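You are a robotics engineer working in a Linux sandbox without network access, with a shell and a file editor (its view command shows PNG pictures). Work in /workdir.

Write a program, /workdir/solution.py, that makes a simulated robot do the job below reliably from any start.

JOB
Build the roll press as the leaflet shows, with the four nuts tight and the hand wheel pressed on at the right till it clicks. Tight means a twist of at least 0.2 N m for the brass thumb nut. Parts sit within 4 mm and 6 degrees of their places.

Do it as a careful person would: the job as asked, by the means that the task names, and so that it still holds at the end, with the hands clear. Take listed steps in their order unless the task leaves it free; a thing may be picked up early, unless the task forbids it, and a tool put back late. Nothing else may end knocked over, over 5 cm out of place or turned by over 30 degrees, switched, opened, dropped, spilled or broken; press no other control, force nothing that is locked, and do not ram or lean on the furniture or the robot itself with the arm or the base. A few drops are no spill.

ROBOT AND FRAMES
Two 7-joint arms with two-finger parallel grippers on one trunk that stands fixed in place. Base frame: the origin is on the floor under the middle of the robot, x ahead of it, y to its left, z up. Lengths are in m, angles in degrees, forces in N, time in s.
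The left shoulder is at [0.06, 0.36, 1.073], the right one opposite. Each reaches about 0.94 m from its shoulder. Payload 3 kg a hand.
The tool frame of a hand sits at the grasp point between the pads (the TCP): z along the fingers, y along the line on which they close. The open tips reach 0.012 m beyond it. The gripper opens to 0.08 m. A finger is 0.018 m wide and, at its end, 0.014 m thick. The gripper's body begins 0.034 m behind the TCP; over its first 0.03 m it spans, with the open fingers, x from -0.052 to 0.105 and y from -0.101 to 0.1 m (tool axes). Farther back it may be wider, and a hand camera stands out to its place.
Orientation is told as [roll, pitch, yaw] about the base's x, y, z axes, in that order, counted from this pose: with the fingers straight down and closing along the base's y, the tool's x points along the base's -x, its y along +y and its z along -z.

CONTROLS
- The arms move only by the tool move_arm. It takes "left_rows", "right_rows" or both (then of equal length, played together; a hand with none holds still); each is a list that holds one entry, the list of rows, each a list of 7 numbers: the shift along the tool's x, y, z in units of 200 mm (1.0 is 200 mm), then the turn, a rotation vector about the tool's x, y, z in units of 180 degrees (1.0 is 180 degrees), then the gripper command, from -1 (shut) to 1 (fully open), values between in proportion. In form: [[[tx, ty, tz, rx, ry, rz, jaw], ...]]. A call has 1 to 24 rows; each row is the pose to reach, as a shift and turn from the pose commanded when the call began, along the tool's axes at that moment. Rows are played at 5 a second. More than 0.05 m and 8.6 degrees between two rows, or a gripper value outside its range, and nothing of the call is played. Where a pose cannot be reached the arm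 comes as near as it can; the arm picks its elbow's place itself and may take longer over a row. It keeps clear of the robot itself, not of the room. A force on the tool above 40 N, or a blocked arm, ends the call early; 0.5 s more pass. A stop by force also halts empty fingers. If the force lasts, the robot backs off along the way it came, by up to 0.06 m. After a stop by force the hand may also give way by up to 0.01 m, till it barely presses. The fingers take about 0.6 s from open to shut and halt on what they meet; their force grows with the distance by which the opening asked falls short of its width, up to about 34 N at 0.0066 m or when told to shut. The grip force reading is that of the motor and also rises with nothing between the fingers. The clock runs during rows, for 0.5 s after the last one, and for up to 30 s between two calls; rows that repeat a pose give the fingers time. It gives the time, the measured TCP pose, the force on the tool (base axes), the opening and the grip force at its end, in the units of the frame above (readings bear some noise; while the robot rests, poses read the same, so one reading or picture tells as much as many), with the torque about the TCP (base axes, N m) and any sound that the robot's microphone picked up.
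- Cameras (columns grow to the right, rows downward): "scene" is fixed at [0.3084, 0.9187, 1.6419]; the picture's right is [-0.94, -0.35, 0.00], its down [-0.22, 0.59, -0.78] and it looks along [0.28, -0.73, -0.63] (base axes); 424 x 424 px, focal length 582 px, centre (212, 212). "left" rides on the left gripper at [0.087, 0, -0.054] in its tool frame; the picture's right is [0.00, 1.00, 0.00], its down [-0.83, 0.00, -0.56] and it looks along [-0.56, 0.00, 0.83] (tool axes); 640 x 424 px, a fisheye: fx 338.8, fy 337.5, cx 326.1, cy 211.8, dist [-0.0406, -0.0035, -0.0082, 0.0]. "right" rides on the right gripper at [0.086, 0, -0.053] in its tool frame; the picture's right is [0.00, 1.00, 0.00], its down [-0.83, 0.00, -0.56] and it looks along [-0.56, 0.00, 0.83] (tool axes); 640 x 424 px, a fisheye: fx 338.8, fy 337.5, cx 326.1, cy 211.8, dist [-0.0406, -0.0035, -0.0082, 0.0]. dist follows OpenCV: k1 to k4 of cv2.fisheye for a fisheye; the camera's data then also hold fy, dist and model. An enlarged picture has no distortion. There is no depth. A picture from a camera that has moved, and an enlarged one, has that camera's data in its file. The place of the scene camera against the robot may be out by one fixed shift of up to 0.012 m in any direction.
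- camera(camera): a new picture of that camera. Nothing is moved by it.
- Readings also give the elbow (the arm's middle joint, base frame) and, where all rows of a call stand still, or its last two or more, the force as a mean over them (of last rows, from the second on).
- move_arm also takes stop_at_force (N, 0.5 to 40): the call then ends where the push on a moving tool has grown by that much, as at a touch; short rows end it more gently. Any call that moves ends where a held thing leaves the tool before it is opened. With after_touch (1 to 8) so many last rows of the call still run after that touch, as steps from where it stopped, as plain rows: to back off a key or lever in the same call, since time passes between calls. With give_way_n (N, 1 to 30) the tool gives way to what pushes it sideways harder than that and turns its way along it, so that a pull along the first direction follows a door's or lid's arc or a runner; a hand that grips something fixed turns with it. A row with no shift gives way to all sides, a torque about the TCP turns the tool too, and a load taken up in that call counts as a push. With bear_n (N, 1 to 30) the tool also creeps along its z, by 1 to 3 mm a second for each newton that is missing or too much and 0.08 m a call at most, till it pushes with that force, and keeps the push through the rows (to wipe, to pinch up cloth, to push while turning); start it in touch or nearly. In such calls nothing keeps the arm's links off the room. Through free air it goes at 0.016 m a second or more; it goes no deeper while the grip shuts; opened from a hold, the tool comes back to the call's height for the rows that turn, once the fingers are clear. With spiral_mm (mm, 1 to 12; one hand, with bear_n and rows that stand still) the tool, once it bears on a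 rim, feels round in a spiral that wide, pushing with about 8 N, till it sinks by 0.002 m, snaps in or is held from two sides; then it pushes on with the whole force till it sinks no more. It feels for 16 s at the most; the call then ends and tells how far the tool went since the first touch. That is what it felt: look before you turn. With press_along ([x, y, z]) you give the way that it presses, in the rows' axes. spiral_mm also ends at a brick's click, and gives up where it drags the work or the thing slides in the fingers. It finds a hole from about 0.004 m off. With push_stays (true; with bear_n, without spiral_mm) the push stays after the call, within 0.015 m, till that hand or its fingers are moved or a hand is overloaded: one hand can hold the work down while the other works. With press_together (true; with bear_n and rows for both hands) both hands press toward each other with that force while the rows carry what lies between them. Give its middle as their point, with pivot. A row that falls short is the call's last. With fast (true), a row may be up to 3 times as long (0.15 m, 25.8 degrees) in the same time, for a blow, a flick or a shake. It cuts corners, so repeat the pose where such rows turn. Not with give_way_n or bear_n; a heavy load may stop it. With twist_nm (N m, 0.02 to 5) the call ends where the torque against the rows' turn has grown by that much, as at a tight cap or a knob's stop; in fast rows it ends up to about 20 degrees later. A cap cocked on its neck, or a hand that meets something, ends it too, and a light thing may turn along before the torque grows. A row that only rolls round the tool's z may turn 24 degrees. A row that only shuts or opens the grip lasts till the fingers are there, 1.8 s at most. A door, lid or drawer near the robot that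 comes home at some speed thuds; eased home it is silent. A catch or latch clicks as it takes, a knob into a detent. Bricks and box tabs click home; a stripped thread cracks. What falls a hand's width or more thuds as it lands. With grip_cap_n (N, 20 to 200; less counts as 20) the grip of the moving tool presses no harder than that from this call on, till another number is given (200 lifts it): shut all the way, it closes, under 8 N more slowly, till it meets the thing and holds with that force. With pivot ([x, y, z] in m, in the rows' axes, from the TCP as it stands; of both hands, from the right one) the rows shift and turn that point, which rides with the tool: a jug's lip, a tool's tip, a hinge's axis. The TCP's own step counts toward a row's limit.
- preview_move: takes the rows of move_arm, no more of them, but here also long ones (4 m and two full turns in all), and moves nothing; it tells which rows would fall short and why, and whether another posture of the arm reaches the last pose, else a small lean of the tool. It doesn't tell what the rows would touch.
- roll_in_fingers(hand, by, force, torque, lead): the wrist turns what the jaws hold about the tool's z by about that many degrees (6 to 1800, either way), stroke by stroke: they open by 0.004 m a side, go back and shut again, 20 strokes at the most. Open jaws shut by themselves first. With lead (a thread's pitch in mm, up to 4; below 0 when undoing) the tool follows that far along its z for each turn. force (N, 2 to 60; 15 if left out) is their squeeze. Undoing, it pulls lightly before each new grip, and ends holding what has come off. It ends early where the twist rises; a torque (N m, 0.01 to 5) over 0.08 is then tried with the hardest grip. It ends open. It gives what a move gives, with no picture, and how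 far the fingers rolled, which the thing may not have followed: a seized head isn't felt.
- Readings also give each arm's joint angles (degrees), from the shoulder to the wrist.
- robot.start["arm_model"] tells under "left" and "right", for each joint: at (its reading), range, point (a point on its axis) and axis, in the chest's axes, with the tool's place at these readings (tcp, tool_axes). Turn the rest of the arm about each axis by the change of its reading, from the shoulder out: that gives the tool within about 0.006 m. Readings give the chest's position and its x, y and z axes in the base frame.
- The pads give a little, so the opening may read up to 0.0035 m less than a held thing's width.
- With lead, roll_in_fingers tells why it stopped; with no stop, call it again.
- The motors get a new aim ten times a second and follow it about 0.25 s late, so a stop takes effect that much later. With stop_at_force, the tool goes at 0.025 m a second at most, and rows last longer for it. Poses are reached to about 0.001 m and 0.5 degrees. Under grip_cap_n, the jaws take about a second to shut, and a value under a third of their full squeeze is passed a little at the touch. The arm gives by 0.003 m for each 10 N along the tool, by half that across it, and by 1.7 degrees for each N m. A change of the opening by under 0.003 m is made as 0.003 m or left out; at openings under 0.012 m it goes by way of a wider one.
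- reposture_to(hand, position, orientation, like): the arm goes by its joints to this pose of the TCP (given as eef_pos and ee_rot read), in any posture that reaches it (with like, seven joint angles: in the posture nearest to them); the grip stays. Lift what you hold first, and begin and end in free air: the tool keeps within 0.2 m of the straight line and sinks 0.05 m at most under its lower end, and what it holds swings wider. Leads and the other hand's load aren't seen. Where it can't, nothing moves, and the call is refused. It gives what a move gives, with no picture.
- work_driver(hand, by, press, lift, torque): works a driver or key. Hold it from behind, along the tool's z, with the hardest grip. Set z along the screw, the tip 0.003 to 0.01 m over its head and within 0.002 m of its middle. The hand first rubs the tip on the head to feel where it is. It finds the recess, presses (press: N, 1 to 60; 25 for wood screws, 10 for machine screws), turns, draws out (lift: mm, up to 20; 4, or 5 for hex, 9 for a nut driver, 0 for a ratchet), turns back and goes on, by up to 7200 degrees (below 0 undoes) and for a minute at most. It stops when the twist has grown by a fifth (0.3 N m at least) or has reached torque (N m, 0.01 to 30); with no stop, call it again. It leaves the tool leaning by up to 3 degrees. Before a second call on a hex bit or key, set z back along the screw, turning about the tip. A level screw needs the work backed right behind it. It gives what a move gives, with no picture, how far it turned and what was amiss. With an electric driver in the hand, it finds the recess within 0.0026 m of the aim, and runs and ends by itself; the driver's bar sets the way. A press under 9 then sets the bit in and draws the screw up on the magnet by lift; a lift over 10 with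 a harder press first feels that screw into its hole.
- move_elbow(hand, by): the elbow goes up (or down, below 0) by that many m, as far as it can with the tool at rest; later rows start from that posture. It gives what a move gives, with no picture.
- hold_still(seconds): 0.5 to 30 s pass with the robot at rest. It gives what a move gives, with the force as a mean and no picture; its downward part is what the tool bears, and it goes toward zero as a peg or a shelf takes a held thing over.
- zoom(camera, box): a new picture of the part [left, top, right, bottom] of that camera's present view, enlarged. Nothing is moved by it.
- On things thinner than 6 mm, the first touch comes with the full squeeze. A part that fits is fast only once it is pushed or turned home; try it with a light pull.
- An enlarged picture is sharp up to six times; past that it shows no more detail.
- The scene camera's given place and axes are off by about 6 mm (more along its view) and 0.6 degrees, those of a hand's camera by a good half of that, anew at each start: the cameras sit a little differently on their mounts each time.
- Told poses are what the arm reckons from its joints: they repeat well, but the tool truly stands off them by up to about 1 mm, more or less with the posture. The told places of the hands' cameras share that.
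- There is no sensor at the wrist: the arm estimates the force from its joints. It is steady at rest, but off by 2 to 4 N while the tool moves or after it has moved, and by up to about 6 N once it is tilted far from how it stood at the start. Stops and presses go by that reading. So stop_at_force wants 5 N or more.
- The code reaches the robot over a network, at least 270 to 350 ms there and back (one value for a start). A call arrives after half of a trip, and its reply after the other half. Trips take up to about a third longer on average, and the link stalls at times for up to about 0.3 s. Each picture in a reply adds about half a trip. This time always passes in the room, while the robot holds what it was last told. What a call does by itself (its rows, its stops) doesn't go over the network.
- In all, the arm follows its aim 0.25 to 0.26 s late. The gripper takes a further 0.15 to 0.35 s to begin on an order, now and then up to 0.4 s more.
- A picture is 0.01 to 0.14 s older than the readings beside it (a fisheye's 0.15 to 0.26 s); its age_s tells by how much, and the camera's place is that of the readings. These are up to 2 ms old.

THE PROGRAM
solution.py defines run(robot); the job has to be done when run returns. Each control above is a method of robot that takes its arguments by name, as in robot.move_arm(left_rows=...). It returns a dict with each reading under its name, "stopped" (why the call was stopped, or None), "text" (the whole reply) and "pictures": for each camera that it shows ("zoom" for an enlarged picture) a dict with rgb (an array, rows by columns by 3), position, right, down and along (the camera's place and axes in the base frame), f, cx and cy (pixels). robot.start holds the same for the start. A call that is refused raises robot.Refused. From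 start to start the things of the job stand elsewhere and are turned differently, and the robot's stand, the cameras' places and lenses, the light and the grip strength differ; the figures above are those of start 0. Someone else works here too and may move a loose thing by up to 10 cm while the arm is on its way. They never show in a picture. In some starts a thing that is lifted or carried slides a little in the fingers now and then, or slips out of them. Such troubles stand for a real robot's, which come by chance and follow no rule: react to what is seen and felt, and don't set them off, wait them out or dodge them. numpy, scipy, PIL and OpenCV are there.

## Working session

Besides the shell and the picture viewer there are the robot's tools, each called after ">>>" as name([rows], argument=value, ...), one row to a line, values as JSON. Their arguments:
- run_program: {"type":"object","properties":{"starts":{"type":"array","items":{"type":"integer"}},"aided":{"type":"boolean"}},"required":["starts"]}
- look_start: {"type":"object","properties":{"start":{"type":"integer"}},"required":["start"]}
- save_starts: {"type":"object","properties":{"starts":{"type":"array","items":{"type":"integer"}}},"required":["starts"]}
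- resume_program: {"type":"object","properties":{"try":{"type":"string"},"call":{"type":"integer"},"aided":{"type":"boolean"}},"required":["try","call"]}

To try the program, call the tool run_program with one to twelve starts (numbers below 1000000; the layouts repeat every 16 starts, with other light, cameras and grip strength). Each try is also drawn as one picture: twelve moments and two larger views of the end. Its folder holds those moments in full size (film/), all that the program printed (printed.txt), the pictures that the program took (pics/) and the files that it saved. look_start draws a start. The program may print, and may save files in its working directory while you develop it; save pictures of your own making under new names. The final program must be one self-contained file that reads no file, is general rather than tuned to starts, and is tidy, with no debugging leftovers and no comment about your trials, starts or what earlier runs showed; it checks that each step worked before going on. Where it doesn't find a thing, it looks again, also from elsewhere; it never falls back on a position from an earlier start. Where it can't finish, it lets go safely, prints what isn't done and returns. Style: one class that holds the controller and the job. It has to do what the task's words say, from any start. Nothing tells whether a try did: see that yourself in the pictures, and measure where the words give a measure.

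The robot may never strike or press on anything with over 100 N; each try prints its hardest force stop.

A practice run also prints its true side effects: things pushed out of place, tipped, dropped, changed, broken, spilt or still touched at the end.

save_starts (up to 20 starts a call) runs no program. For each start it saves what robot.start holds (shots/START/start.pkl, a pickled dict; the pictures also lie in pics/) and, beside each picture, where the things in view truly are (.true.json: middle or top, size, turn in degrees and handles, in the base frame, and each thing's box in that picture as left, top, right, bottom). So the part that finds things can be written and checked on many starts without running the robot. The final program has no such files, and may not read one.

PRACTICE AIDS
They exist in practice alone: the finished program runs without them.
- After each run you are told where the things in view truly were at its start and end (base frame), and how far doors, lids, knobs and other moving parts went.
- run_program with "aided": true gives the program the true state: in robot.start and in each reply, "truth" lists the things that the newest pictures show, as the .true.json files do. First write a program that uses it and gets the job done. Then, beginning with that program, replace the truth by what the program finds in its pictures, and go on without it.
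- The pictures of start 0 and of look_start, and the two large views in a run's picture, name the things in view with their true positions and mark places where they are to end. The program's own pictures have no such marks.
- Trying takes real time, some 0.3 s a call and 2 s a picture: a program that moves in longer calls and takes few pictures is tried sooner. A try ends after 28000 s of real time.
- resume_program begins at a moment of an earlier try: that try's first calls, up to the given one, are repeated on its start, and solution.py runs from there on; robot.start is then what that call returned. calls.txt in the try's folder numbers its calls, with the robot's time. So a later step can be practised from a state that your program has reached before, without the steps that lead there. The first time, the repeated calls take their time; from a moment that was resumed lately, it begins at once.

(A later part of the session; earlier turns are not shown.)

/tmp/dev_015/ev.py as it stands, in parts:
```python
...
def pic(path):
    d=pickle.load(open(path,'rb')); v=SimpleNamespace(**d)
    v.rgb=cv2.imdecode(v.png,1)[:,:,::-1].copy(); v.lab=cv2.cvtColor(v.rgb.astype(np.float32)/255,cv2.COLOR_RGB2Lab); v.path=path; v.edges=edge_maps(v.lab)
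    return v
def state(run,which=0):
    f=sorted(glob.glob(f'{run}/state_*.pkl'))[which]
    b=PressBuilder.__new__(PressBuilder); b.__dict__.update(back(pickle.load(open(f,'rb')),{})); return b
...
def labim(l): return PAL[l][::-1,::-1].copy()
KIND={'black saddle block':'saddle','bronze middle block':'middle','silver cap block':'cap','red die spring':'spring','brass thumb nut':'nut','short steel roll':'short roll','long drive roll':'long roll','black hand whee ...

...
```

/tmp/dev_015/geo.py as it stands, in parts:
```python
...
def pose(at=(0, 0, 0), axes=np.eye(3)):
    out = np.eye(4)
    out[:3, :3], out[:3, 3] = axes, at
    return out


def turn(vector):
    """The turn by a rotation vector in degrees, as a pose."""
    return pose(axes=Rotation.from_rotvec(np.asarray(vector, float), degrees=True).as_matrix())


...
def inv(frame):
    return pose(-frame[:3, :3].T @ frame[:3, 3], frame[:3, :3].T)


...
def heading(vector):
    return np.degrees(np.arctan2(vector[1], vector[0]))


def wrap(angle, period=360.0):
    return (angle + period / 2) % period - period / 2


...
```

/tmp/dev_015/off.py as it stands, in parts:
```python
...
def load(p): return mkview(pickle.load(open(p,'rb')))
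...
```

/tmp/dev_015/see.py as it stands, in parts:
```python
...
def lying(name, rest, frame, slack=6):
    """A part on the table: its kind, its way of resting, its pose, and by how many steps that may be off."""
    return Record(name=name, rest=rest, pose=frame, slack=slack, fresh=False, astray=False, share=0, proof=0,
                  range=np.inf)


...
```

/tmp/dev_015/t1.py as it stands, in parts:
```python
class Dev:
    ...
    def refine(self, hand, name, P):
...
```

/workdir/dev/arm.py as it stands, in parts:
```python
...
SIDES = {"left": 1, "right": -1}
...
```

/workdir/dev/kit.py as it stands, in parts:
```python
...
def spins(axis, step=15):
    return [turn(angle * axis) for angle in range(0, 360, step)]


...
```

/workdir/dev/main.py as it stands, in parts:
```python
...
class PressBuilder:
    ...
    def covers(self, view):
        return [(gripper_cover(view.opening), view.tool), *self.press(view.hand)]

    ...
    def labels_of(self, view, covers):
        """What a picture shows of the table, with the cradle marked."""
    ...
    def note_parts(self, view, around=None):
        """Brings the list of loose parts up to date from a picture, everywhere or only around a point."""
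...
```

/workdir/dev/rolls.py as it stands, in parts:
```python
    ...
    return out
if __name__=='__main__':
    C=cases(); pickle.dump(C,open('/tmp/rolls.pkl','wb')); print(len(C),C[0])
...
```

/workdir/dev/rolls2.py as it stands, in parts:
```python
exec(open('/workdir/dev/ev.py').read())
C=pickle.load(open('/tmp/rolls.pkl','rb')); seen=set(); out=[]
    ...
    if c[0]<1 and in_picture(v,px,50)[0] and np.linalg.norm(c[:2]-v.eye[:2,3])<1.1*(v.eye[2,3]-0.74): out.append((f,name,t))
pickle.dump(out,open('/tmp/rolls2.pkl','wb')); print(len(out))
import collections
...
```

View /workdir/v/a.png

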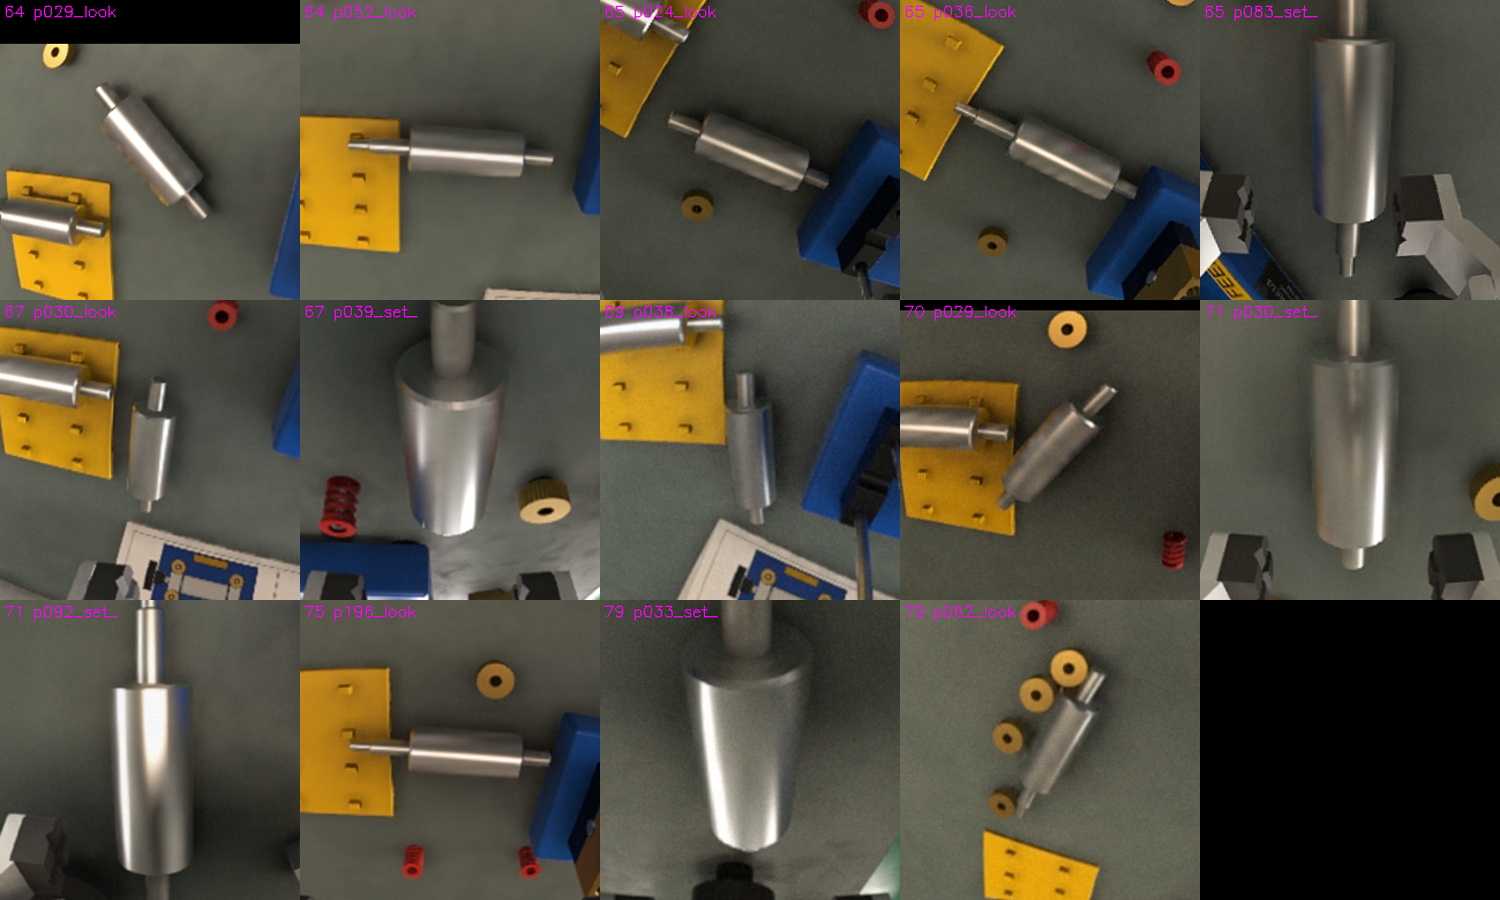

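```bash
cd /workdir; cat > dev/rolls3.py <<'EOF'
exec(open('/workdir/dev/ev.py').read())
from multiprocessing import Pool
def true_frames(name,t,table):
    c=np.array(t['centre']); c[2]=table+0.017
    f=pose(c)@turn(t['yaw']*Z)
    return [f] if name=='short roll' else [f@e@pose([0,0.0115,0]) for e in spins(Z,180)]
def setup(f):
    run=os.path.dirname(f); v=pic(f); b=state(run,-1); b.built=v.built; b.doubted=set(); b.held={h:None for h in SIDES}
    return v,b
def one(case):
    f,name,t=case; v,b=setup(f); b.loose=[]; c=np.array(t['centre'])
    labels=b.labels_of(v,b.covers(v))
    ps=[refine(lying(name,0,fr,1),v,labels,b.table,b.covers(v)) for fr in true_frames(name,t,b.table)]; p=max(ps,key=lambda p:p.share)
    b.note_parts(v,c); near=[q for q in b.loose if np.linalg.norm(q.pose[:2,3]-c[:2])<0.04 and q.name not in('nut','spring')]
    def txt(q):
        d=inv(p.pose)@q.pose; return f'{q.name[:4]} e({d[0,3]*1000:.0f},{d[1,3]*1000:.0f},{wrap(heading(d[:3,0]),180 if name[0]=="s" else 360):.0f}) p{q.proof:.2f}'
    return f'{f.split("/")[3][9:]}{name[0]} {os.path.basename(f)[1:-4].replace("look_","")[:8]} s{p.share:.2f} f{p.fill:.2f} r{p.free:.2f} w{p.whole:.2f} p{p.proof:.2f} -> '+'; '.join(map(txt,near))
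if __name__=='__main__':
    cv2.setNumThreads(1)
    C=[c for c in pickle.load(open('/tmp/rolls2.pkl','rb')) if 'about' not in c[0]]
    for o in Pool(2).map(one,C): print(o.replace('0.','.'))
EOF
OMP_NUM_THREADS=1 python3 dev/rolls3.py | pr -2 -t -w 170
```

```text
64s 029_over s.78 f.47 r.69 w1.00 p.80 -> shor e(-8,-0,5) p.56			     70s 043_over s.75 f.71 r.76 w1.00 p.87 -> shor e(0,-0,-0) p.87
64s 036_appr s.52 f.61 r.92 w1.00 p.67 -> shor e(-0,0,0) p.68			     70s 046_over s.53 f.58 r.86 w.98 p.65 -> shor e(0,-0,-0) p.65
64l 052_over s.20 f.42 r.74 w1.00 p.23 -> long e(5,-3,-23) p.74			     70s 047_over s.59 f.70 r.83 w1.00 p.73 -> shor e(0,-0,-0) p.72
64l 059_appr s.15 f.27 r.85 w.94 p.18 ->					     70s 058_over s.51 f.73 r.81 w1.00 p.65 -> shor e(0,-0,-0) p.65
65s 024_over s.71 f.70 r.61 w.93 p.77 -> shor e(0,0,-0) p.78			     70s 059_over s.51 f.76 r.91 w1.00 p.70 -> shor e(5,-0,0) p.66
65s 025_appr s.68 f.65 r.71 w.82 p.76 ->					     70s 062_over s.57 f.70 r.85 w1.00 p.72 -> shor e(-1,0,1) p.80
65l 036_over s.73 f.68 r.73 w.93 p.83 -> long e(0,-0,-0) p.76			     70s 131_over s.49 f.75 r.92 w1.00 p.68 -> shor e(5,0,-0) p.67
65l 049_appr s.56 f.56 r.75 w.83 p.63 ->					     71s 030_set_ s.46 f.61 r.97 w.98 p.63 ->
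65l 050_over s.68 f.66 r.73 w.94 p.77 -> long e(-0,-0,-0) p.79			     71s 031_appr s.34 f.54 r.89 w1.00 p.45 ->
65l 057_appr s.55 f.48 r.75 w.80 p.60 ->					     71s 032_over s.53 f.51 r.85 w1.00 p.62 -> shor e(4,0,6) p.61
65l 058_over s.60 f.71 r.71 w.97 p.70 -> long e(-1,-0,-1) p.67			     71s 033_appr s.39 f.62 r.99 w.95 p.57 -> cap e(2,-8,-89) p.56
65l 065_appr s.55 f.63 r.80 w.73 p.66 ->					     71s 037_over s.69 f.52 r.71 w1.00 p.73 -> shor e(9,-5,1) p.76
65l 081_appr s.64 f.66 r.72 w.78 p.73 -> cap e(-4,-3,90) p.52			     71s 038_appr s.38 f.60 r1.00 w1.00 p.56 -> cap e(2,-8,-90) p.64
65l 083_set_ s.62 f.54 r.98 w.76 p.77 ->					     71s 039_over s.52 f.50 r.80 w1.00 p.59 -> shor e(11,0,2) p.53
65l 084_appr s.35 f.62 r.95 w.96 p.52 -> cap e(1,-15,91) p.55			     71s 044_over s.59 f.50 r.87 w1.00 p.69 -> shor e(5,-9,2) p.55
65l 085_over s.57 f.66 r.74 w1.00 p.66 -> shor e(12,-0,1) p.56			     71s 056_over s.57 f.61 r.93 w1.00 p.72 -> shor e(-0,-0,-0) p.72
65l 086_over s.56 f.60 r.65 w1.00 p.60 -> long e(-0,-1,1) p.59			     71s 057_over s.55 f.63 r.89 w1.00 p.69 -> shor e(-2,-0,2) p.63
65l 088_over s.55 f.57 r.91 w1.00 p.69 -> long e(0,-0,0) p.65			     71s 060_over s.60 f.55 r.94 w1.00 p.74 -> shor e(-0,-0,-0) p.74
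65l 089_over s.63 f.52 r.77 w1.00 p.69 -> long e(-0,0,-0) p.68			     71l 092_set_ s.52 f.58 r.75 w.85 p.59 ->
65l 100_over s.67 f.48 r.80 w.83 p.73 ->					     71l 093_appr s.47 f.69 r.87 w1.00 p.62 -> cap e(-3,-16,90) p.60
65l 123_appr s.38 f.62 r.97 w.97 p.55 -> cap e(1,-18,-89) p.56			     71l 094_over s.39 f.63 r.84 w1.00 p.51 -> cap e(0,-7,-90) p.71
65l 145_over s.67 f.44 r.80 w.83 p.72 ->					     71l 095_over s.46 f.64 r.88 w1.00 p.60 -> cap e(3,-9,-90) p.56
67s 030_over s.62 f.64 r.69 w1.00 p.69 -> shor e(-0,-0,0) p.69			     71l 096_over s.58 f.71 r.75 w1.00 p.69 -> long e(-0,-0,-0) p.66
67s 037_appr s.77 f.51 r.79 w.79 p.84 -> shor e(-0,11,-0) p.56			     71l 099_over s.66 f.69 r.68 w1.00 p.74 -> long e(-0,-0,-0) p.69
67s 039_set_ s.73 f.54 r.84 w.77 p.82 ->					     71l 108_over s.49 f.77 r.64 w1.00 p.57 -> long e(-0,0,0) p.57
67s 040_appr s.55 f.73 r.93 w1.00 p.74 -> shor e(0,-0,0) p.76			     71s 114_over s.70 f.54 r.68 w1.00 p.73 -> shor e(-7,-0,6) p.67
69s 038_over s.67 f.42 r.67 w1.00 p.67 ->					     75l 196_over s.59 f.60 r.64 w.94 p.62 -> long e(0,-0,-0) p.67
69s 054_over s.64 f.45 r.91 w.99 p.74 -> shor e(-0,0,-0) p.74			     79s 033_set_ s.43 f.64 r.83 w.84 p.55 ->
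69s 055_appr s.68 f.69 r.70 w.98 p.77 -> long e(-0,0,-0) p.77			     79s 034_appr s.36 f.63 r.81 w1.00 p.47 ->
69s 056_over s.68 f.54 r.67 w1.00 p.71 -> shor e(-0,0,0) p.71			     79l 062_over s.52 f.49 r.51 w1.00 p.47 -> cap e(4,12,90) p.60
69s 071_over s.64 f.61 r.78 w1.00 p.73 -> shor e(-0,0,0) p.73			     79l 063_over s.58 f.59 r.67 w1.00 p.63 -> cap e(3,1,90) p.61
69s 072_over s.51 f.49 r.76 w.97 p.56 -> shor e(-0,0,-0) p.56			     79l 066_over s.60 f.59 r.61 w1.00 p.62 -> long e(0,-0,-0) p.57
70s 029_over s.61 f.72 r.71 w1.00 p.71 -> shor e(0,-0,0) p.72			     79l 067_over s.72 f.61 r.57 w1.00 p.73 -> long e(0,-0,0) p.69
70s 042_appr s.75 f.73 r.64 w1.00 p.82 -> long e(0,-0,0) p.83
```

```bash
cd /workdir; cat dev/ev8.py; cat /tmp/a3.py
```

```text
# offline look_about cases
exec(open('/workdir/dev/ev.py').read())
import re
def about_cases(runs):
    out=[]
    for run in runs:
        L=open(run+'/log.txt').read().split('\n'); ps=[]; seen=set()
        for l in L:
            m=re.match(r'  #(\d+) pic (\d+) look_about',l)
            if m: ps.append((int(m.group(1)),int(m.group(2))))
            m=re.match(r'!! about\[\d+s\] (.*?) (None|\[)',l)
            if m:
                st=max(f for f in glob.glob(run+'/state_*_about.pkl') if int(f.split('state_')[1][:4])<ps[-6][0])
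                out.append(dict(run=run,name=m.group(1),state=st,call=ps[-6][0],pics=[f'{run}/p{n:03d}_look_about.pkl' for _,n in ps[-6:]],line=l)); ps=[]
    return out
def load_case(c):
    b=PressBuilder.__new__(PressBuilder); b.__dict__.update(back(pickle.load(open(c['state'],'rb')),{})); V=[pic(p) for p in c['pics']]
    others=[(KINDS[p.name].shape,p.pose) for p in b.loose]; name=c['name']
    side=SIDES[V[0].hand]; spot=V[0].tool[:3,3]-[-0.04,0.03*side,0.19]
    off=V[0].base[:3,3]-[.78,round(V[0].base[1,3],1),.78]
    T={}
    for v in V:
        for t in v.truth or []:
            if KIND.get(t['name'])==name:
                at=np.array(t['centre'])+off
                known=[p.pose[:3,3] for p in b.parts(name)]+[(V[0].base@g)[:3,3] for n,g in b.built if n==name]
                if all(np.linalg.norm(at-k)>0.015 for k in known): T[tuple(t['centre'])]=dict(t,at=at)
    true=min(T.values(),key=lambda t:np.linalg.norm((t['at']-spot)[:2]),default=None)
    return b,V,others,spot,true
def sights_of(b,V,others):
    out=[]
    for view in V:
        covers=b.covers(view)+others
        labels=b.labels_of(view,[(BASE_TRIM if thing is BASE else thing,frame) for thing,frame in covers])
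        labels[~b.bench | hides(Record(hulls=[b.wall]), np.eye(4), view.eye[:3, 3], b.table)] = HIDDEN
        out.append((view,labels,in_camera(view,covers)))
    return out
def show_case(c,half=0.075,size=200,items=()):
    b,V,others,spot,true=load_case(c); S=sights_of(b,V,others); top=[];bot=[]
    for v,l,cov in S:
        px=to_pixels(v,carry(inv(v.eye),true['at'])); r=half/np.linalg.norm(true['at']-v.eye[:3,3])*338
        g=np.stack(np.meshgrid(*[np.linspace(-r,r,size)]*2),-1)+px
        im=draw(v,items,1,covers=cov) if items else v.rgb[:,:,::-1]
        top.append(cv2.remap(np.ascontiguousarray(im),*np.moveaxis(g.astype(np.float32),-1,0),cv2.INTER_LINEAR))
        cl=cell_of(cast(v.eye[:3,3],true['at'],b.table)); w=int(half*v.eye[2,3].__sub__(b.table)/(v.eye[2,3]-true['at'][2])/CELL)
        bot.append(cv2.resize(labim(window(l,cl,2*w+1,HIDDEN)),(size,size),interpolation=0))
    return np.vstack([np.hstack(top),np.hstack(bot)])
exec(open('/workdir/dev/ev8.py').read())
from multiprocessing import Pool
C=pickle.load(open('/tmp/about.pkl','rb'))
def one(i):
    c=C[i]; b,V,o,spot,true=load_case(c); t=time.time(); S=sights_of(b,V,o); name=c['name']; k=KINDS[name]
    p=find_astray(name,S,spot,V[0].base); s=f"{i} {c['run'][9:]} {name} {true['centre']} {true['tilt']} d{np.linalg.norm((true['at']-spot)[:2])*1000:.0f} [{time.time()-t:.0f}s] "
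    if not p: 
        P=vote_poses(k,S,spot,V[0].base); return s+'NONE '+' '.join(f"{np.linalg.norm(f[:3,3]-true['at'])*1000:.0f}" for f in P)
    e=(carry(p.pose,[0,-0.0113*(name=='long roll'),0])-true['at'])*1000
    return s+f"e{e.round(1)} tip {tipping(k,p.pose):.0f} s{p.share:.2f}"
cv2.setNumThreads(1)
for s in Pool(2).map(one,[int(a) for a in sys.argv[1:]] or range(len(C))): print(s)
```

```bash
cd /workdir; wc -l dev/geo.py dev/kit.py dev/see.py dev/arm.py dev/main.py; cat dev/see.py
```

```text
  312 dev/geo.py
  151 dev/kit.py
  346 dev/see.py
  251 dev/arm.py
  827 dev/main.py
 1887 total


# ---------------------------------------------------------------- finding things on the table

CELL = 2 * MM
CUBE = 3 * MM
PROOF = 0.52
CELLS = np.stack(np.meshgrid(np.arange(0.44, 1.12, CELL), np.arange(-0.9, 0.9, CELL), indexing="ij"), -1)


def cells_at(height):
    return np.dstack([CELLS, np.full(CELLS.shape[:2], height)])


def cast(eye, points, height):
    """Where the rays from the eye through points meet a level plane."""
    return eye + (points - eye) * ((eye[2] - height) / np.maximum(eye[2] - points[..., 2:], 1e-3))


def paint(image, spots, value=1):
    """Fills the convex hull of spots given as (column, row)."""
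    hull = cv2.convexHull(np.round(np.clip(spots, -2000, 2000) * 8).astype(np.int32))
    cv2.fillConvexPoly(image, hull, value, shift=3)


def swell(mask, cells):
    return cv2.dilate(mask.astype(np.uint8), cv2.getStructuringElement(cv2.MORPH_ELLIPSE, (2 * cells + 1,) * 2)) > 0


def patches(mask, least, most=np.inf):
    """The solid patches of a mask whose area, in square mm, lies between two bounds."""
    mask = cv2.morphologyEx(mask.astype(np.uint8), cv2.MORPH_OPEN, np.ones((3, 3), np.uint8))
    count, numbers, stats, _ = cv2.connectedComponentsWithStats(swell(mask, 1).astype(np.uint8))
    return [numbers == n for n in range(1, count) if least < stats[n, cv2.CC_STAT_AREA] * (CELL / MM) ** 2 < most]


def label_table(view, height, covers, bench):
    """The colour class that a picture shows at each cell of the table's plane."""
    hidden = np.zeros(view.rgb.shape[:2], np.uint8)
    for thing, frame in covers:
        for points in thing.hulls:
            paint(hidden, to_pixels(view, carry(inv(view.eye) @ frame, points)))
    points = carry(inv(view.eye), cells_at(height))
    pixels = to_pixels(view, points)
    seen = (in_picture(view, pixels) & (unit(points)[..., 2] > 0.55)
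            & (np.linalg.norm(CELLS - view.eye[:2, 3], axis=-1) < 1.8 * (view.eye[2, 3] - height))
            & (sample(swell(hidden, 3).astype(np.uint8), pixels) == 0))
    rgb = sample(cv2.GaussianBlur(view.rgb.astype(np.float32), (0, 0), 0.7), pixels)
    log = np.log(rgb + 4)
    tone = np.dstack([log.mean(2), log[..., 0] - log[..., 1], log[..., 1] - log[..., 2]])
    grey = seen & bench & (np.abs(tone[..., 1]) < 0.17) & (np.abs(tone[..., 2] - 0.12) < 0.2)
    if grey.sum() < 100:
        return np.full(seen.shape, HIDDEN, np.uint8)
    typical = table = np.median(tone[grey], 0)
    likely = seen * np.exp(-((tone[..., 1] - typical[1]) / 0.065) ** 2)
    coarse = np.s_[::5, ::5]
    for slack in (0.35, 0.2, 0.15):
        misfit = ((tone - table)[coarse] / [slack, 0.1, 0.1]) ** 2
        weight = (likely[coarse] * np.exp(-misfit.sum(2)))[..., None]
        smooth = cv2.GaussianBlur(np.dstack([weight * tone[coarse], weight]), (0, 0), 2.5)
        table = cv2.resize((smooth[..., :3] + 0.01 * typical) / (smooth[..., 3:] + 0.01), seen.shape[::-1])
    bright, red, warm = np.moveaxis(tone - table, -1, 0)
    tests = {HIDDEN: ~seen, RED: (red > 0.3) & (warm < 0.6 * red), BLUE: warm < -0.45, FLOOR: red < -0.22,
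             GOLD: (warm > 0.22) & (red > -0.05), GLARE: rgb[..., 0] > 245, DARK: bright < -0.25, LIGHT: bright > 0.22}
    return np.select(list(tests.values()), list(tests), PLAIN).astype(np.uint8)


def outline(thing, frame, eye, height, size):
    """The cells that a thing hides from the eye, in a square centred on the cell behind its middle."""
    image = np.zeros((size, size), np.uint8)
    centre = cast(eye, frame[:3, 3], height)
    for points in thing.hulls:
        paint(image, (cast(eye, carry(frame, points), height) - centre)[:, 1::-1] / CELL + size // 2)
    return image


def cell_of(points):
    return np.round((points[..., :2] - CELLS[0, 0]) / CELL).astype(int)


def window(image, cell, size, outside):
    """The square of an image that is centred on a cell."""
    shift = np.float32([[1, 0, size // 2 - cell[1]], [0, 1, size // 2 - cell[0]]])
    return cv2.warpAffine(image, shift, (size, size), flags=cv2.INTER_NEAREST, borderValue=outside)


def hides(thing, frame, eye, height):
    """The cells that a thing hides from the eye."""
    image = np.zeros(CELLS.shape[:2], np.uint8)
    for points in thing.hulls:
        paint(image, (cast(eye, carry(frame, points), height)[:, :2] - CELLS[0, 0])[:, ::-1] / CELL)
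    return image > 0


def lying(name, rest, frame, slack=6):
    """A part on the table: its kind, its way of resting, its pose, and by how many steps that may be off."""
    return Record(name=name, rest=rest, pose=frame, slack=slack, fresh=False, astray=False, share=0, proof=0,
                  range=np.inf)


def resting(kind, frame):
    """Which of its ways of resting a part has at a pose, and the pose in the terms of that way."""
    frames = frame @ kind.same
    levels = np.array([frames[:, 2, :3] @ rest[2, :3] for rest, _ in kind.rests])
    rest, way = np.unravel_index(levels.argmax(), levels.shape)
    return rest, frames[way]


def match_outline(name, labels, blob, eye, height):
    """For each way that a kind can lie, the pose whose outline best covers its colours near a blob."""
    kind, spots = KINDS[name], np.argwhere(blob)
    cell = np.round((spots.min(0) + spots.max(0)) / 2).astype(int)
    size = 2 * int(np.linalg.norm(kind.points, axis=1).max() * 1.4 / CELL + 4) + 1
    slack = max(np.ptp(spots, axis=0).max() // 2 - size // 5, 6)
    wide = size + 2 * slack
    worth = kind.weights[window(labels, cell, wide, HIDDEN)]
    worth = np.where(swell(window(blob.astype(np.uint8), cell, wide, 0), 3), worth, np.minimum(worth, 0))

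    def behind(shift, rest):
        spot = np.array([*(CELLS[tuple(cell)] + shift * CELL), height])
        return pose(cast(eye, spot, height + rest[2, 3]) - rest[:3, 3])

    def trial(rest, yaw):
        image = outline(kind.shape, behind(0, rest) @ turn(yaw * Z) @ rest, eye, height, size)
        gains = cv2.matchTemplate(worth, image.astype(np.float32), cv2.TM_CCORR)
        return gains.max() * (CELL / MM) ** 2, yaw, *np.unravel_index(gains.argmax(), gains.shape)

    found = []
    for number, (rest, period) in enumerate(kind.rests):
        best = max(trial(rest, yaw) for yaw in range(0, min(period, 180), 18))
        if period > 1:
            best = max(best, trial(rest, best[1] - 6), trial(rest, best[1] + 6))
        gain, yaw, *shift = best
        found += [(gain, lying(name, number, behind(np.array(shift) - slack, rest) @ turn((yaw + half) * Z) @ rest))
                  for half in range(0, period, 180)]
    return found


def guesses_at(blob, labels, eye, height):
    """Parts that a blob may show: those whose outlines fit it best, and round ones under its bright spots."""
    colours = np.bincount(labels[blob], minlength=HIDDEN + 1) * (CELL / MM) ** 2
    ranked = sorted((entry for name, kind in KINDS.items()
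                     if name not in ("long roll", "cradle") and colours @ (kind.weights > 0.5) > 100
                     for entry in match_outline(name, labels, blob, eye, height)),
                    key=lambda entry: -entry[0] * (1.5 if entry[1].rest == 0 else 1))
    guesses = [guess for gain, guess in ranked[:7] if gain > 0.5 * ranked[0][0]]
    for spot in patches(blob & np.isin(labels, (LIGHT, GLARE, RED)), 120, 1000):
        middle = np.array([*CELLS[spot].mean(0), height])
        for name in ("spring", "nut", "wheel"):
            half = KINDS[name].rests[0][0][2, 3]
            guesses.append(lying(name, 0, pose(cast(eye, middle, height + 2 * half) - half * Z)))
    return guesses


def slide(frame, numbers):
    """A pose moved by x, y, z in mm and turned about the vertical by degrees."""
    return pose(frame[:3, 3] + np.asarray(numbers[:3]) * MM, turn(numbers[3] * Z)[:3, :3] @ frame[:3, :3])


def in_camera(view, covers):
    return [(thing, inv(view.eye) @ frame) for thing, frame in covers]


def refine(guess, view, labels, height, covers):
    """A part with its edges fitted to a picture, and with how well edges and colours bear it out."""
    kind, eye = KINDS[guess.name], view.eye[:3, 3]
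    term = view, kind.shape, lambda numbers: inv(view.eye) @ slide(guess.pose, numbers), in_camera(view, covers)
    ticks = 1.25 * np.arange(-guess.slack, guess.slack + 1)
    numbers, hits = best_fit(term, [ticks, ticks, [0], 2 * ticks if kind.rests[guess.rest][1] > 1 else [0]],
                             [9, 9, 0.01, 15])
    part = lying(guess.name, guess.rest, slide(guess.pose, numbers), guess.slack)
    part.cells, part.range = hides(kind.shape, part.pose, eye, height), np.linalg.norm(part.pose[:3, 3] - eye)
    inside = np.append(labels[part.cells], HIDDEN)
    around = np.append(labels[swell(part.cells, 5) & ~swell(part.cells, 2)], HIDDEN)
    part.whole = (np.concatenate([inside, around]) != HIDDEN).mean()
    part.free = np.isin(around, (PLAIN, YELLOW, HIDDEN)).mean()
    part.share, part.fill = hits.mean(), kind.weights[inside].mean()
    part.proof = part.share + 0.3 * part.fill + 0.4 * (part.free - 1) - 0.15 * (part.rest > 0)
    part.merit = (part.proof - 0.4) * len(hits) + 0.1 * part.fill * len(inside)
    return part


def stub_contrast(frame, view, labels, height):
    """How much the place where a long roll at this pose has its stub stands out; nan if it is hidden."""
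    patch = np.stack(np.meshgrid(np.arange(-9, 10), np.arange(-83, -72, 2), 0), -1)[:, :, 0] * MM
    points, eye = carry(frame, patch), (inv(frame) @ view.eye)[:3, 3]
    cells = np.clip(cell_of(cast(view.eye[:3, 3], points, height)), 0, np.array(labels.shape) - 1)
    clear = np.all([labels[cells[..., 0], cells[..., 1]] != HIDDEN]
                   + [hit_depth(solid, eye, patch - eye, -2 * MM) > 1 for solid in KINDS["short roll"].shape.solids],
                   (0, 2))
    if clear.sum() < 3:
        return np.nan
    across = np.median(sample(view.lab, to_pixels(view, carry(inv(view.eye), points)))[clear], 0)
    flanks = across[:3].mean(0), across[-3:].mean(0)
    return np.min([np.linalg.norm(across[6:13] - flank, axis=1) for flank in flanks], 0).max()


def name_roll(part, view, labels, height, hints):
    """Tells the long roll from the short one by its stub, seen now or else before, and which way it lies."""
    frames = [part.pose @ end for end in spins(Z, 180)]
    before = [9 * any(hint.name == "long roll" and alike(KINDS[hint.name], hint.pose, frame, 0.02, 40)
                      for hint in hints) for frame in frames]
    contrasts = np.array([stub_contrast(frame, view, labels, height) for frame in frames])
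    contrasts = np.where(np.isnan(contrasts), before, contrasts)
    part.name, part.pose = "long roll" if contrasts.max() > 8 else "short roll", frames[contrasts.argmax()]


def find_parts(view, labels, height, covers, bounds, hints):
    """The loose parts that a picture shows among the cells of a mask. Hints are parts as they may well lie."""
    found, taken = [], np.zeros(labels.shape, bool)
    trials = [refine(hint, view, labels, height, covers) for hint in hints]
    sure = [part for part in trials if part.proof > (0.55 if "roll" in part.name else 0.9)]
    fresh = bounds
    for _ in range(3):
        settled = np.any([taken] + [swell(part.cells, 3) for part in sure], 0)
        for blob in patches(~np.isin(labels, (PLAIN, YELLOW, BLUE, FLOOR, HIDDEN)) & ~settled, 150, 20000):
            if bounds[blob].mean() > 0.5 and fresh[blob].any():
                trials += [refine(guess, view, labels, height, covers)
                           for guess in guesses_at(blob, labels, view.eye[:3, 3], height)]
        before = taken
        for part in sorted(trials, key=lambda part: -part.merit):
            if part.proof > PROOF and part.whole > 0.5 and taken[part.cells].mean() < 0.4:
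                found.append(part)
                taken = taken | swell(part.cells, 3)
        labels, fresh = np.where(taken & (labels != HIDDEN), PLAIN, labels), swell(taken & ~before, 2)
    for part in found:
        if "roll" in part.name:
            name_roll(part, view, labels, height, hints)
    return [part for part in found if part.whole > 0.85]


def find_cradle(view, labels, height, covers, bench):
    """The pose of the rolls' cradle, if a picture shows all of it."""
    for blob in patches(swell((labels == GOLD) & bench, 8), 12000):
        _, guess = match_outline("cradle", labels, blob, view.eye[:3, 3], height)[0]
        trials = [refine(lying("cradle", 0, guess.pose @ turn(yaw * Z)), view, labels, height, covers)
                  for yaw in (0, 90)]
        best = max(trials, key=lambda trial: trial.share)
        if best.share > 0.45 and best.fill > 0.45 and best.whole > 0.9:
            return best.pose
    return None


def vote_space(kind, sights, corner, base):
    """How much several views agree that each cube of the space beyond a corner has the colours of a kind."""
    grid = corner + np.stack(np.mgrid[:140, :140, :70], -1).astype(np.float32) * CUBE
    height, low, block = base[2, 3] - BASE_HEIGHT, carry(inv(base), grid[:, :, :15]), BASE.solids[0]
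    votes, voters = 0, 2
    for view, labels, _ in sights:
        cells = np.clip(cell_of(cast(view.eye[:3, 3], grid, height)), 0, np.array(labels.shape) - 1)
        colours, eye = labels[cells[..., 0], cells[..., 1]], (inv(base) @ view.eye)[:3, 3]
        colours[:, :, :15][hit_depth(block, eye, low - eye) < 1] = HIDDEN
        votes, voters = votes + kind.weights[colours], voters + (colours != HIDDEN)
    votes[:, :, :15][(low[..., 2] < -BASE_HEIGHT - MM) | (gap_to(block, low) < -MM)] = -2
    return (votes / voters).astype(np.float32)


def vote_poses(kind, sights, spot, base):
    """Poses near a spot, level or of any tilt, that put a part's surface on its own colours in several views."""
    corner, chance = np.array([*(spot[:2] - 70 * CUBE), base[2, 3] - BASE_HEIGHT - CUBE]), np.random.default_rng(0)
    votes, points = vote_space(kind, sights, corner, base), 0.9 * chance.choice(kind.points, 60)

    def worth(middles, axes):
        cubes = np.round(((middles - corner)[:, None] + points @ np.swapaxes(axes, -1, -2)) / CUBE).astype(int)
        return votes.take(np.ravel_multi_index(np.moveaxis(cubes, -1, 0), votes.shape, mode="clip")).mean(-1)

    def climb(middle, axes, freedom):
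        for scale in (3, 2, 1):
            changes = np.vstack([np.zeros(6), chance.normal(0, scale, (150, 6)) * freedom])
            tries = middle + changes[:, :3] * MM, Rotation.from_rotvec(changes[:, 3:], True).as_matrix() @ axes
            scores = worth(*tries)
            middle, axes = (values[scores.argmax()] for values in tries)
        return scores.max(), pose(middle, axes)

    likely = np.argsort(-ndimage.uniform_filter(votes, 5).ravel())[:4500:3]
    middles, poses = corner + np.stack(np.unravel_index(likely, votes.shape), 1) * CUBE, []
    groups = [([(turn(yaw * Z) @ rest)[:3, :3] for yaw in range(0, period, 10)], 0, 2) for rest, period in kind.rests]
    for turns, tilt, count in groups + [(Rotation.random(400, 0).as_matrix(), 2.5, 5)]:
        table = np.array([worth(middles, axes) for axes in turns])
        found = [climb(middles[table[way].argmax()], turns[way], [1, 1, 1, tilt, tilt, 2.5])
                 for way in np.argsort(-table.max(1))[:6 * count]]
        limit = len(poses) + count
        for score, frame in sorted(found, key=lambda entry: -entry[0]):
            if score > 0.1 and len(poses) < limit and not any(alike(kind, frame, old, 5 * MM, 15) for old in poses):
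                poses.append(frame)
    return poses


def levelled(kind, frame):
    """A part's pose, turned about its middle into the nearest of its ways of resting."""
    rest, frame = resting(kind, frame)
    axis = np.cross(frame[:3, :3] @ kind.rests[rest][0][2, :3], Z)
    return pose(frame[:3, 3], turn(np.degrees(axis))[:3, :3] @ frame[:3, :3])


def find_astray(name, sights, spot, base):
    """A part that lies anyhow near a spot, or None. A sight is a view with its labels and its covers."""
    kind = KINDS[name]

    def fit(rough, level=False):
        def place(numbers):
            return slide(rough, numbers) if level else rough @ nudge(numbers)

        terms = [(view, kind.shape, lambda numbers, view=view: inv(view.eye) @ place(numbers), covers)
                 for view, _, covers in sights]
        numbers, hits = fit_edges(terms, [6, 6, 6, 10] + [10, 10] * (not level), [5, 4, 3, 2, 1.5, 1, 1])
        hits = np.concatenate(hits)
        return Record(pose=place(numbers), share=hits.mean(), merit=(hits - 0.4).sum())

    places = [base @ goal for step in steps() for wanted, goal in step if wanted == name]
    best = max(map(fit, vote_poses(kind, sights, spot, base) + places), key=lambda entry: entry.merit)
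    for _ in range(2):
        others = [fit(best.pose @ turn(angle * axis)) for axis in (X, Y, Z) for angle in (90, 180)]
        best = max(best, fit(best.pose), *others, key=lambda entry: entry.merit)
    level = fit(levelled(kind, best.pose), True)
    best = level if level.share > best.share - 0.04 else best
    part = lying(name, *resting(kind, best.pose))
    part.astray, part.share = True, best.share
    return part if best.share > 0.6 else None


def overlap(one, other):
    points = carry(inv(one.pose) @ other.pose, KINDS[other.name].points)
    solids = KINDS[one.name].shape.solids
    return min(gap_to(solid, points).min() for solid in solids) < -MM or np.linalg.norm(points.mean(0)) < 0.012


def map_bench(labelled, height, base):
    """The cells on which parts may lie, and points on the leaflet that leans back behind the base."""
    seen = np.sum([labels != HIDDEN for labels in labelled], 0)
    other = np.sum([~np.isin(labels, (PLAIN, HIDDEN)) for labels in labelled], 0)
    x, y = CELLS[:, 0, 0], CELLS[0, :, 1]
    off = other.sum(1) > 0.6 * seen.sum(1)
    front = x[off & (x < base[0] - 0.1)].max(initial=x[0])
    rows = (x > front) & (x < front + 0.38)
    off = other[rows].sum(0) > 0.75 * seen[rows].sum(0)
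    sides = y[off & (y < base[1] - 0.2)].max(initial=y[0]), y[off & (y > base[1] + 0.2)].min(initial=y[-1])
    bench = (x > front)[:, None] & (y > sides[0]) & (y < sides[1])
    behind = bench & np.any([labels == LIGHT for labels in labelled], 0) & (CELLS[..., 0] > base[0] + 0.1)
    wall = [np.zeros((0, 3))]
    for sheet in patches(behind, 9000):
        sheet = np.maximum.accumulate(sheet, 0)
        bench &= ~sheet
        foot = np.array([[*CELLS[sheet[:, n].argmax(), n], height] for n in np.flatnonzero(sheet.any(0))[::6]])
        wall += [foot + [0.5 * up, 0, up] for up in np.arange(0, 0.3, 0.015)]
    return bench & (np.hypot(CELLS[..., 0], np.abs(CELLS[..., 1]) - 0.36) < 1.04), np.vstack(wall)
```

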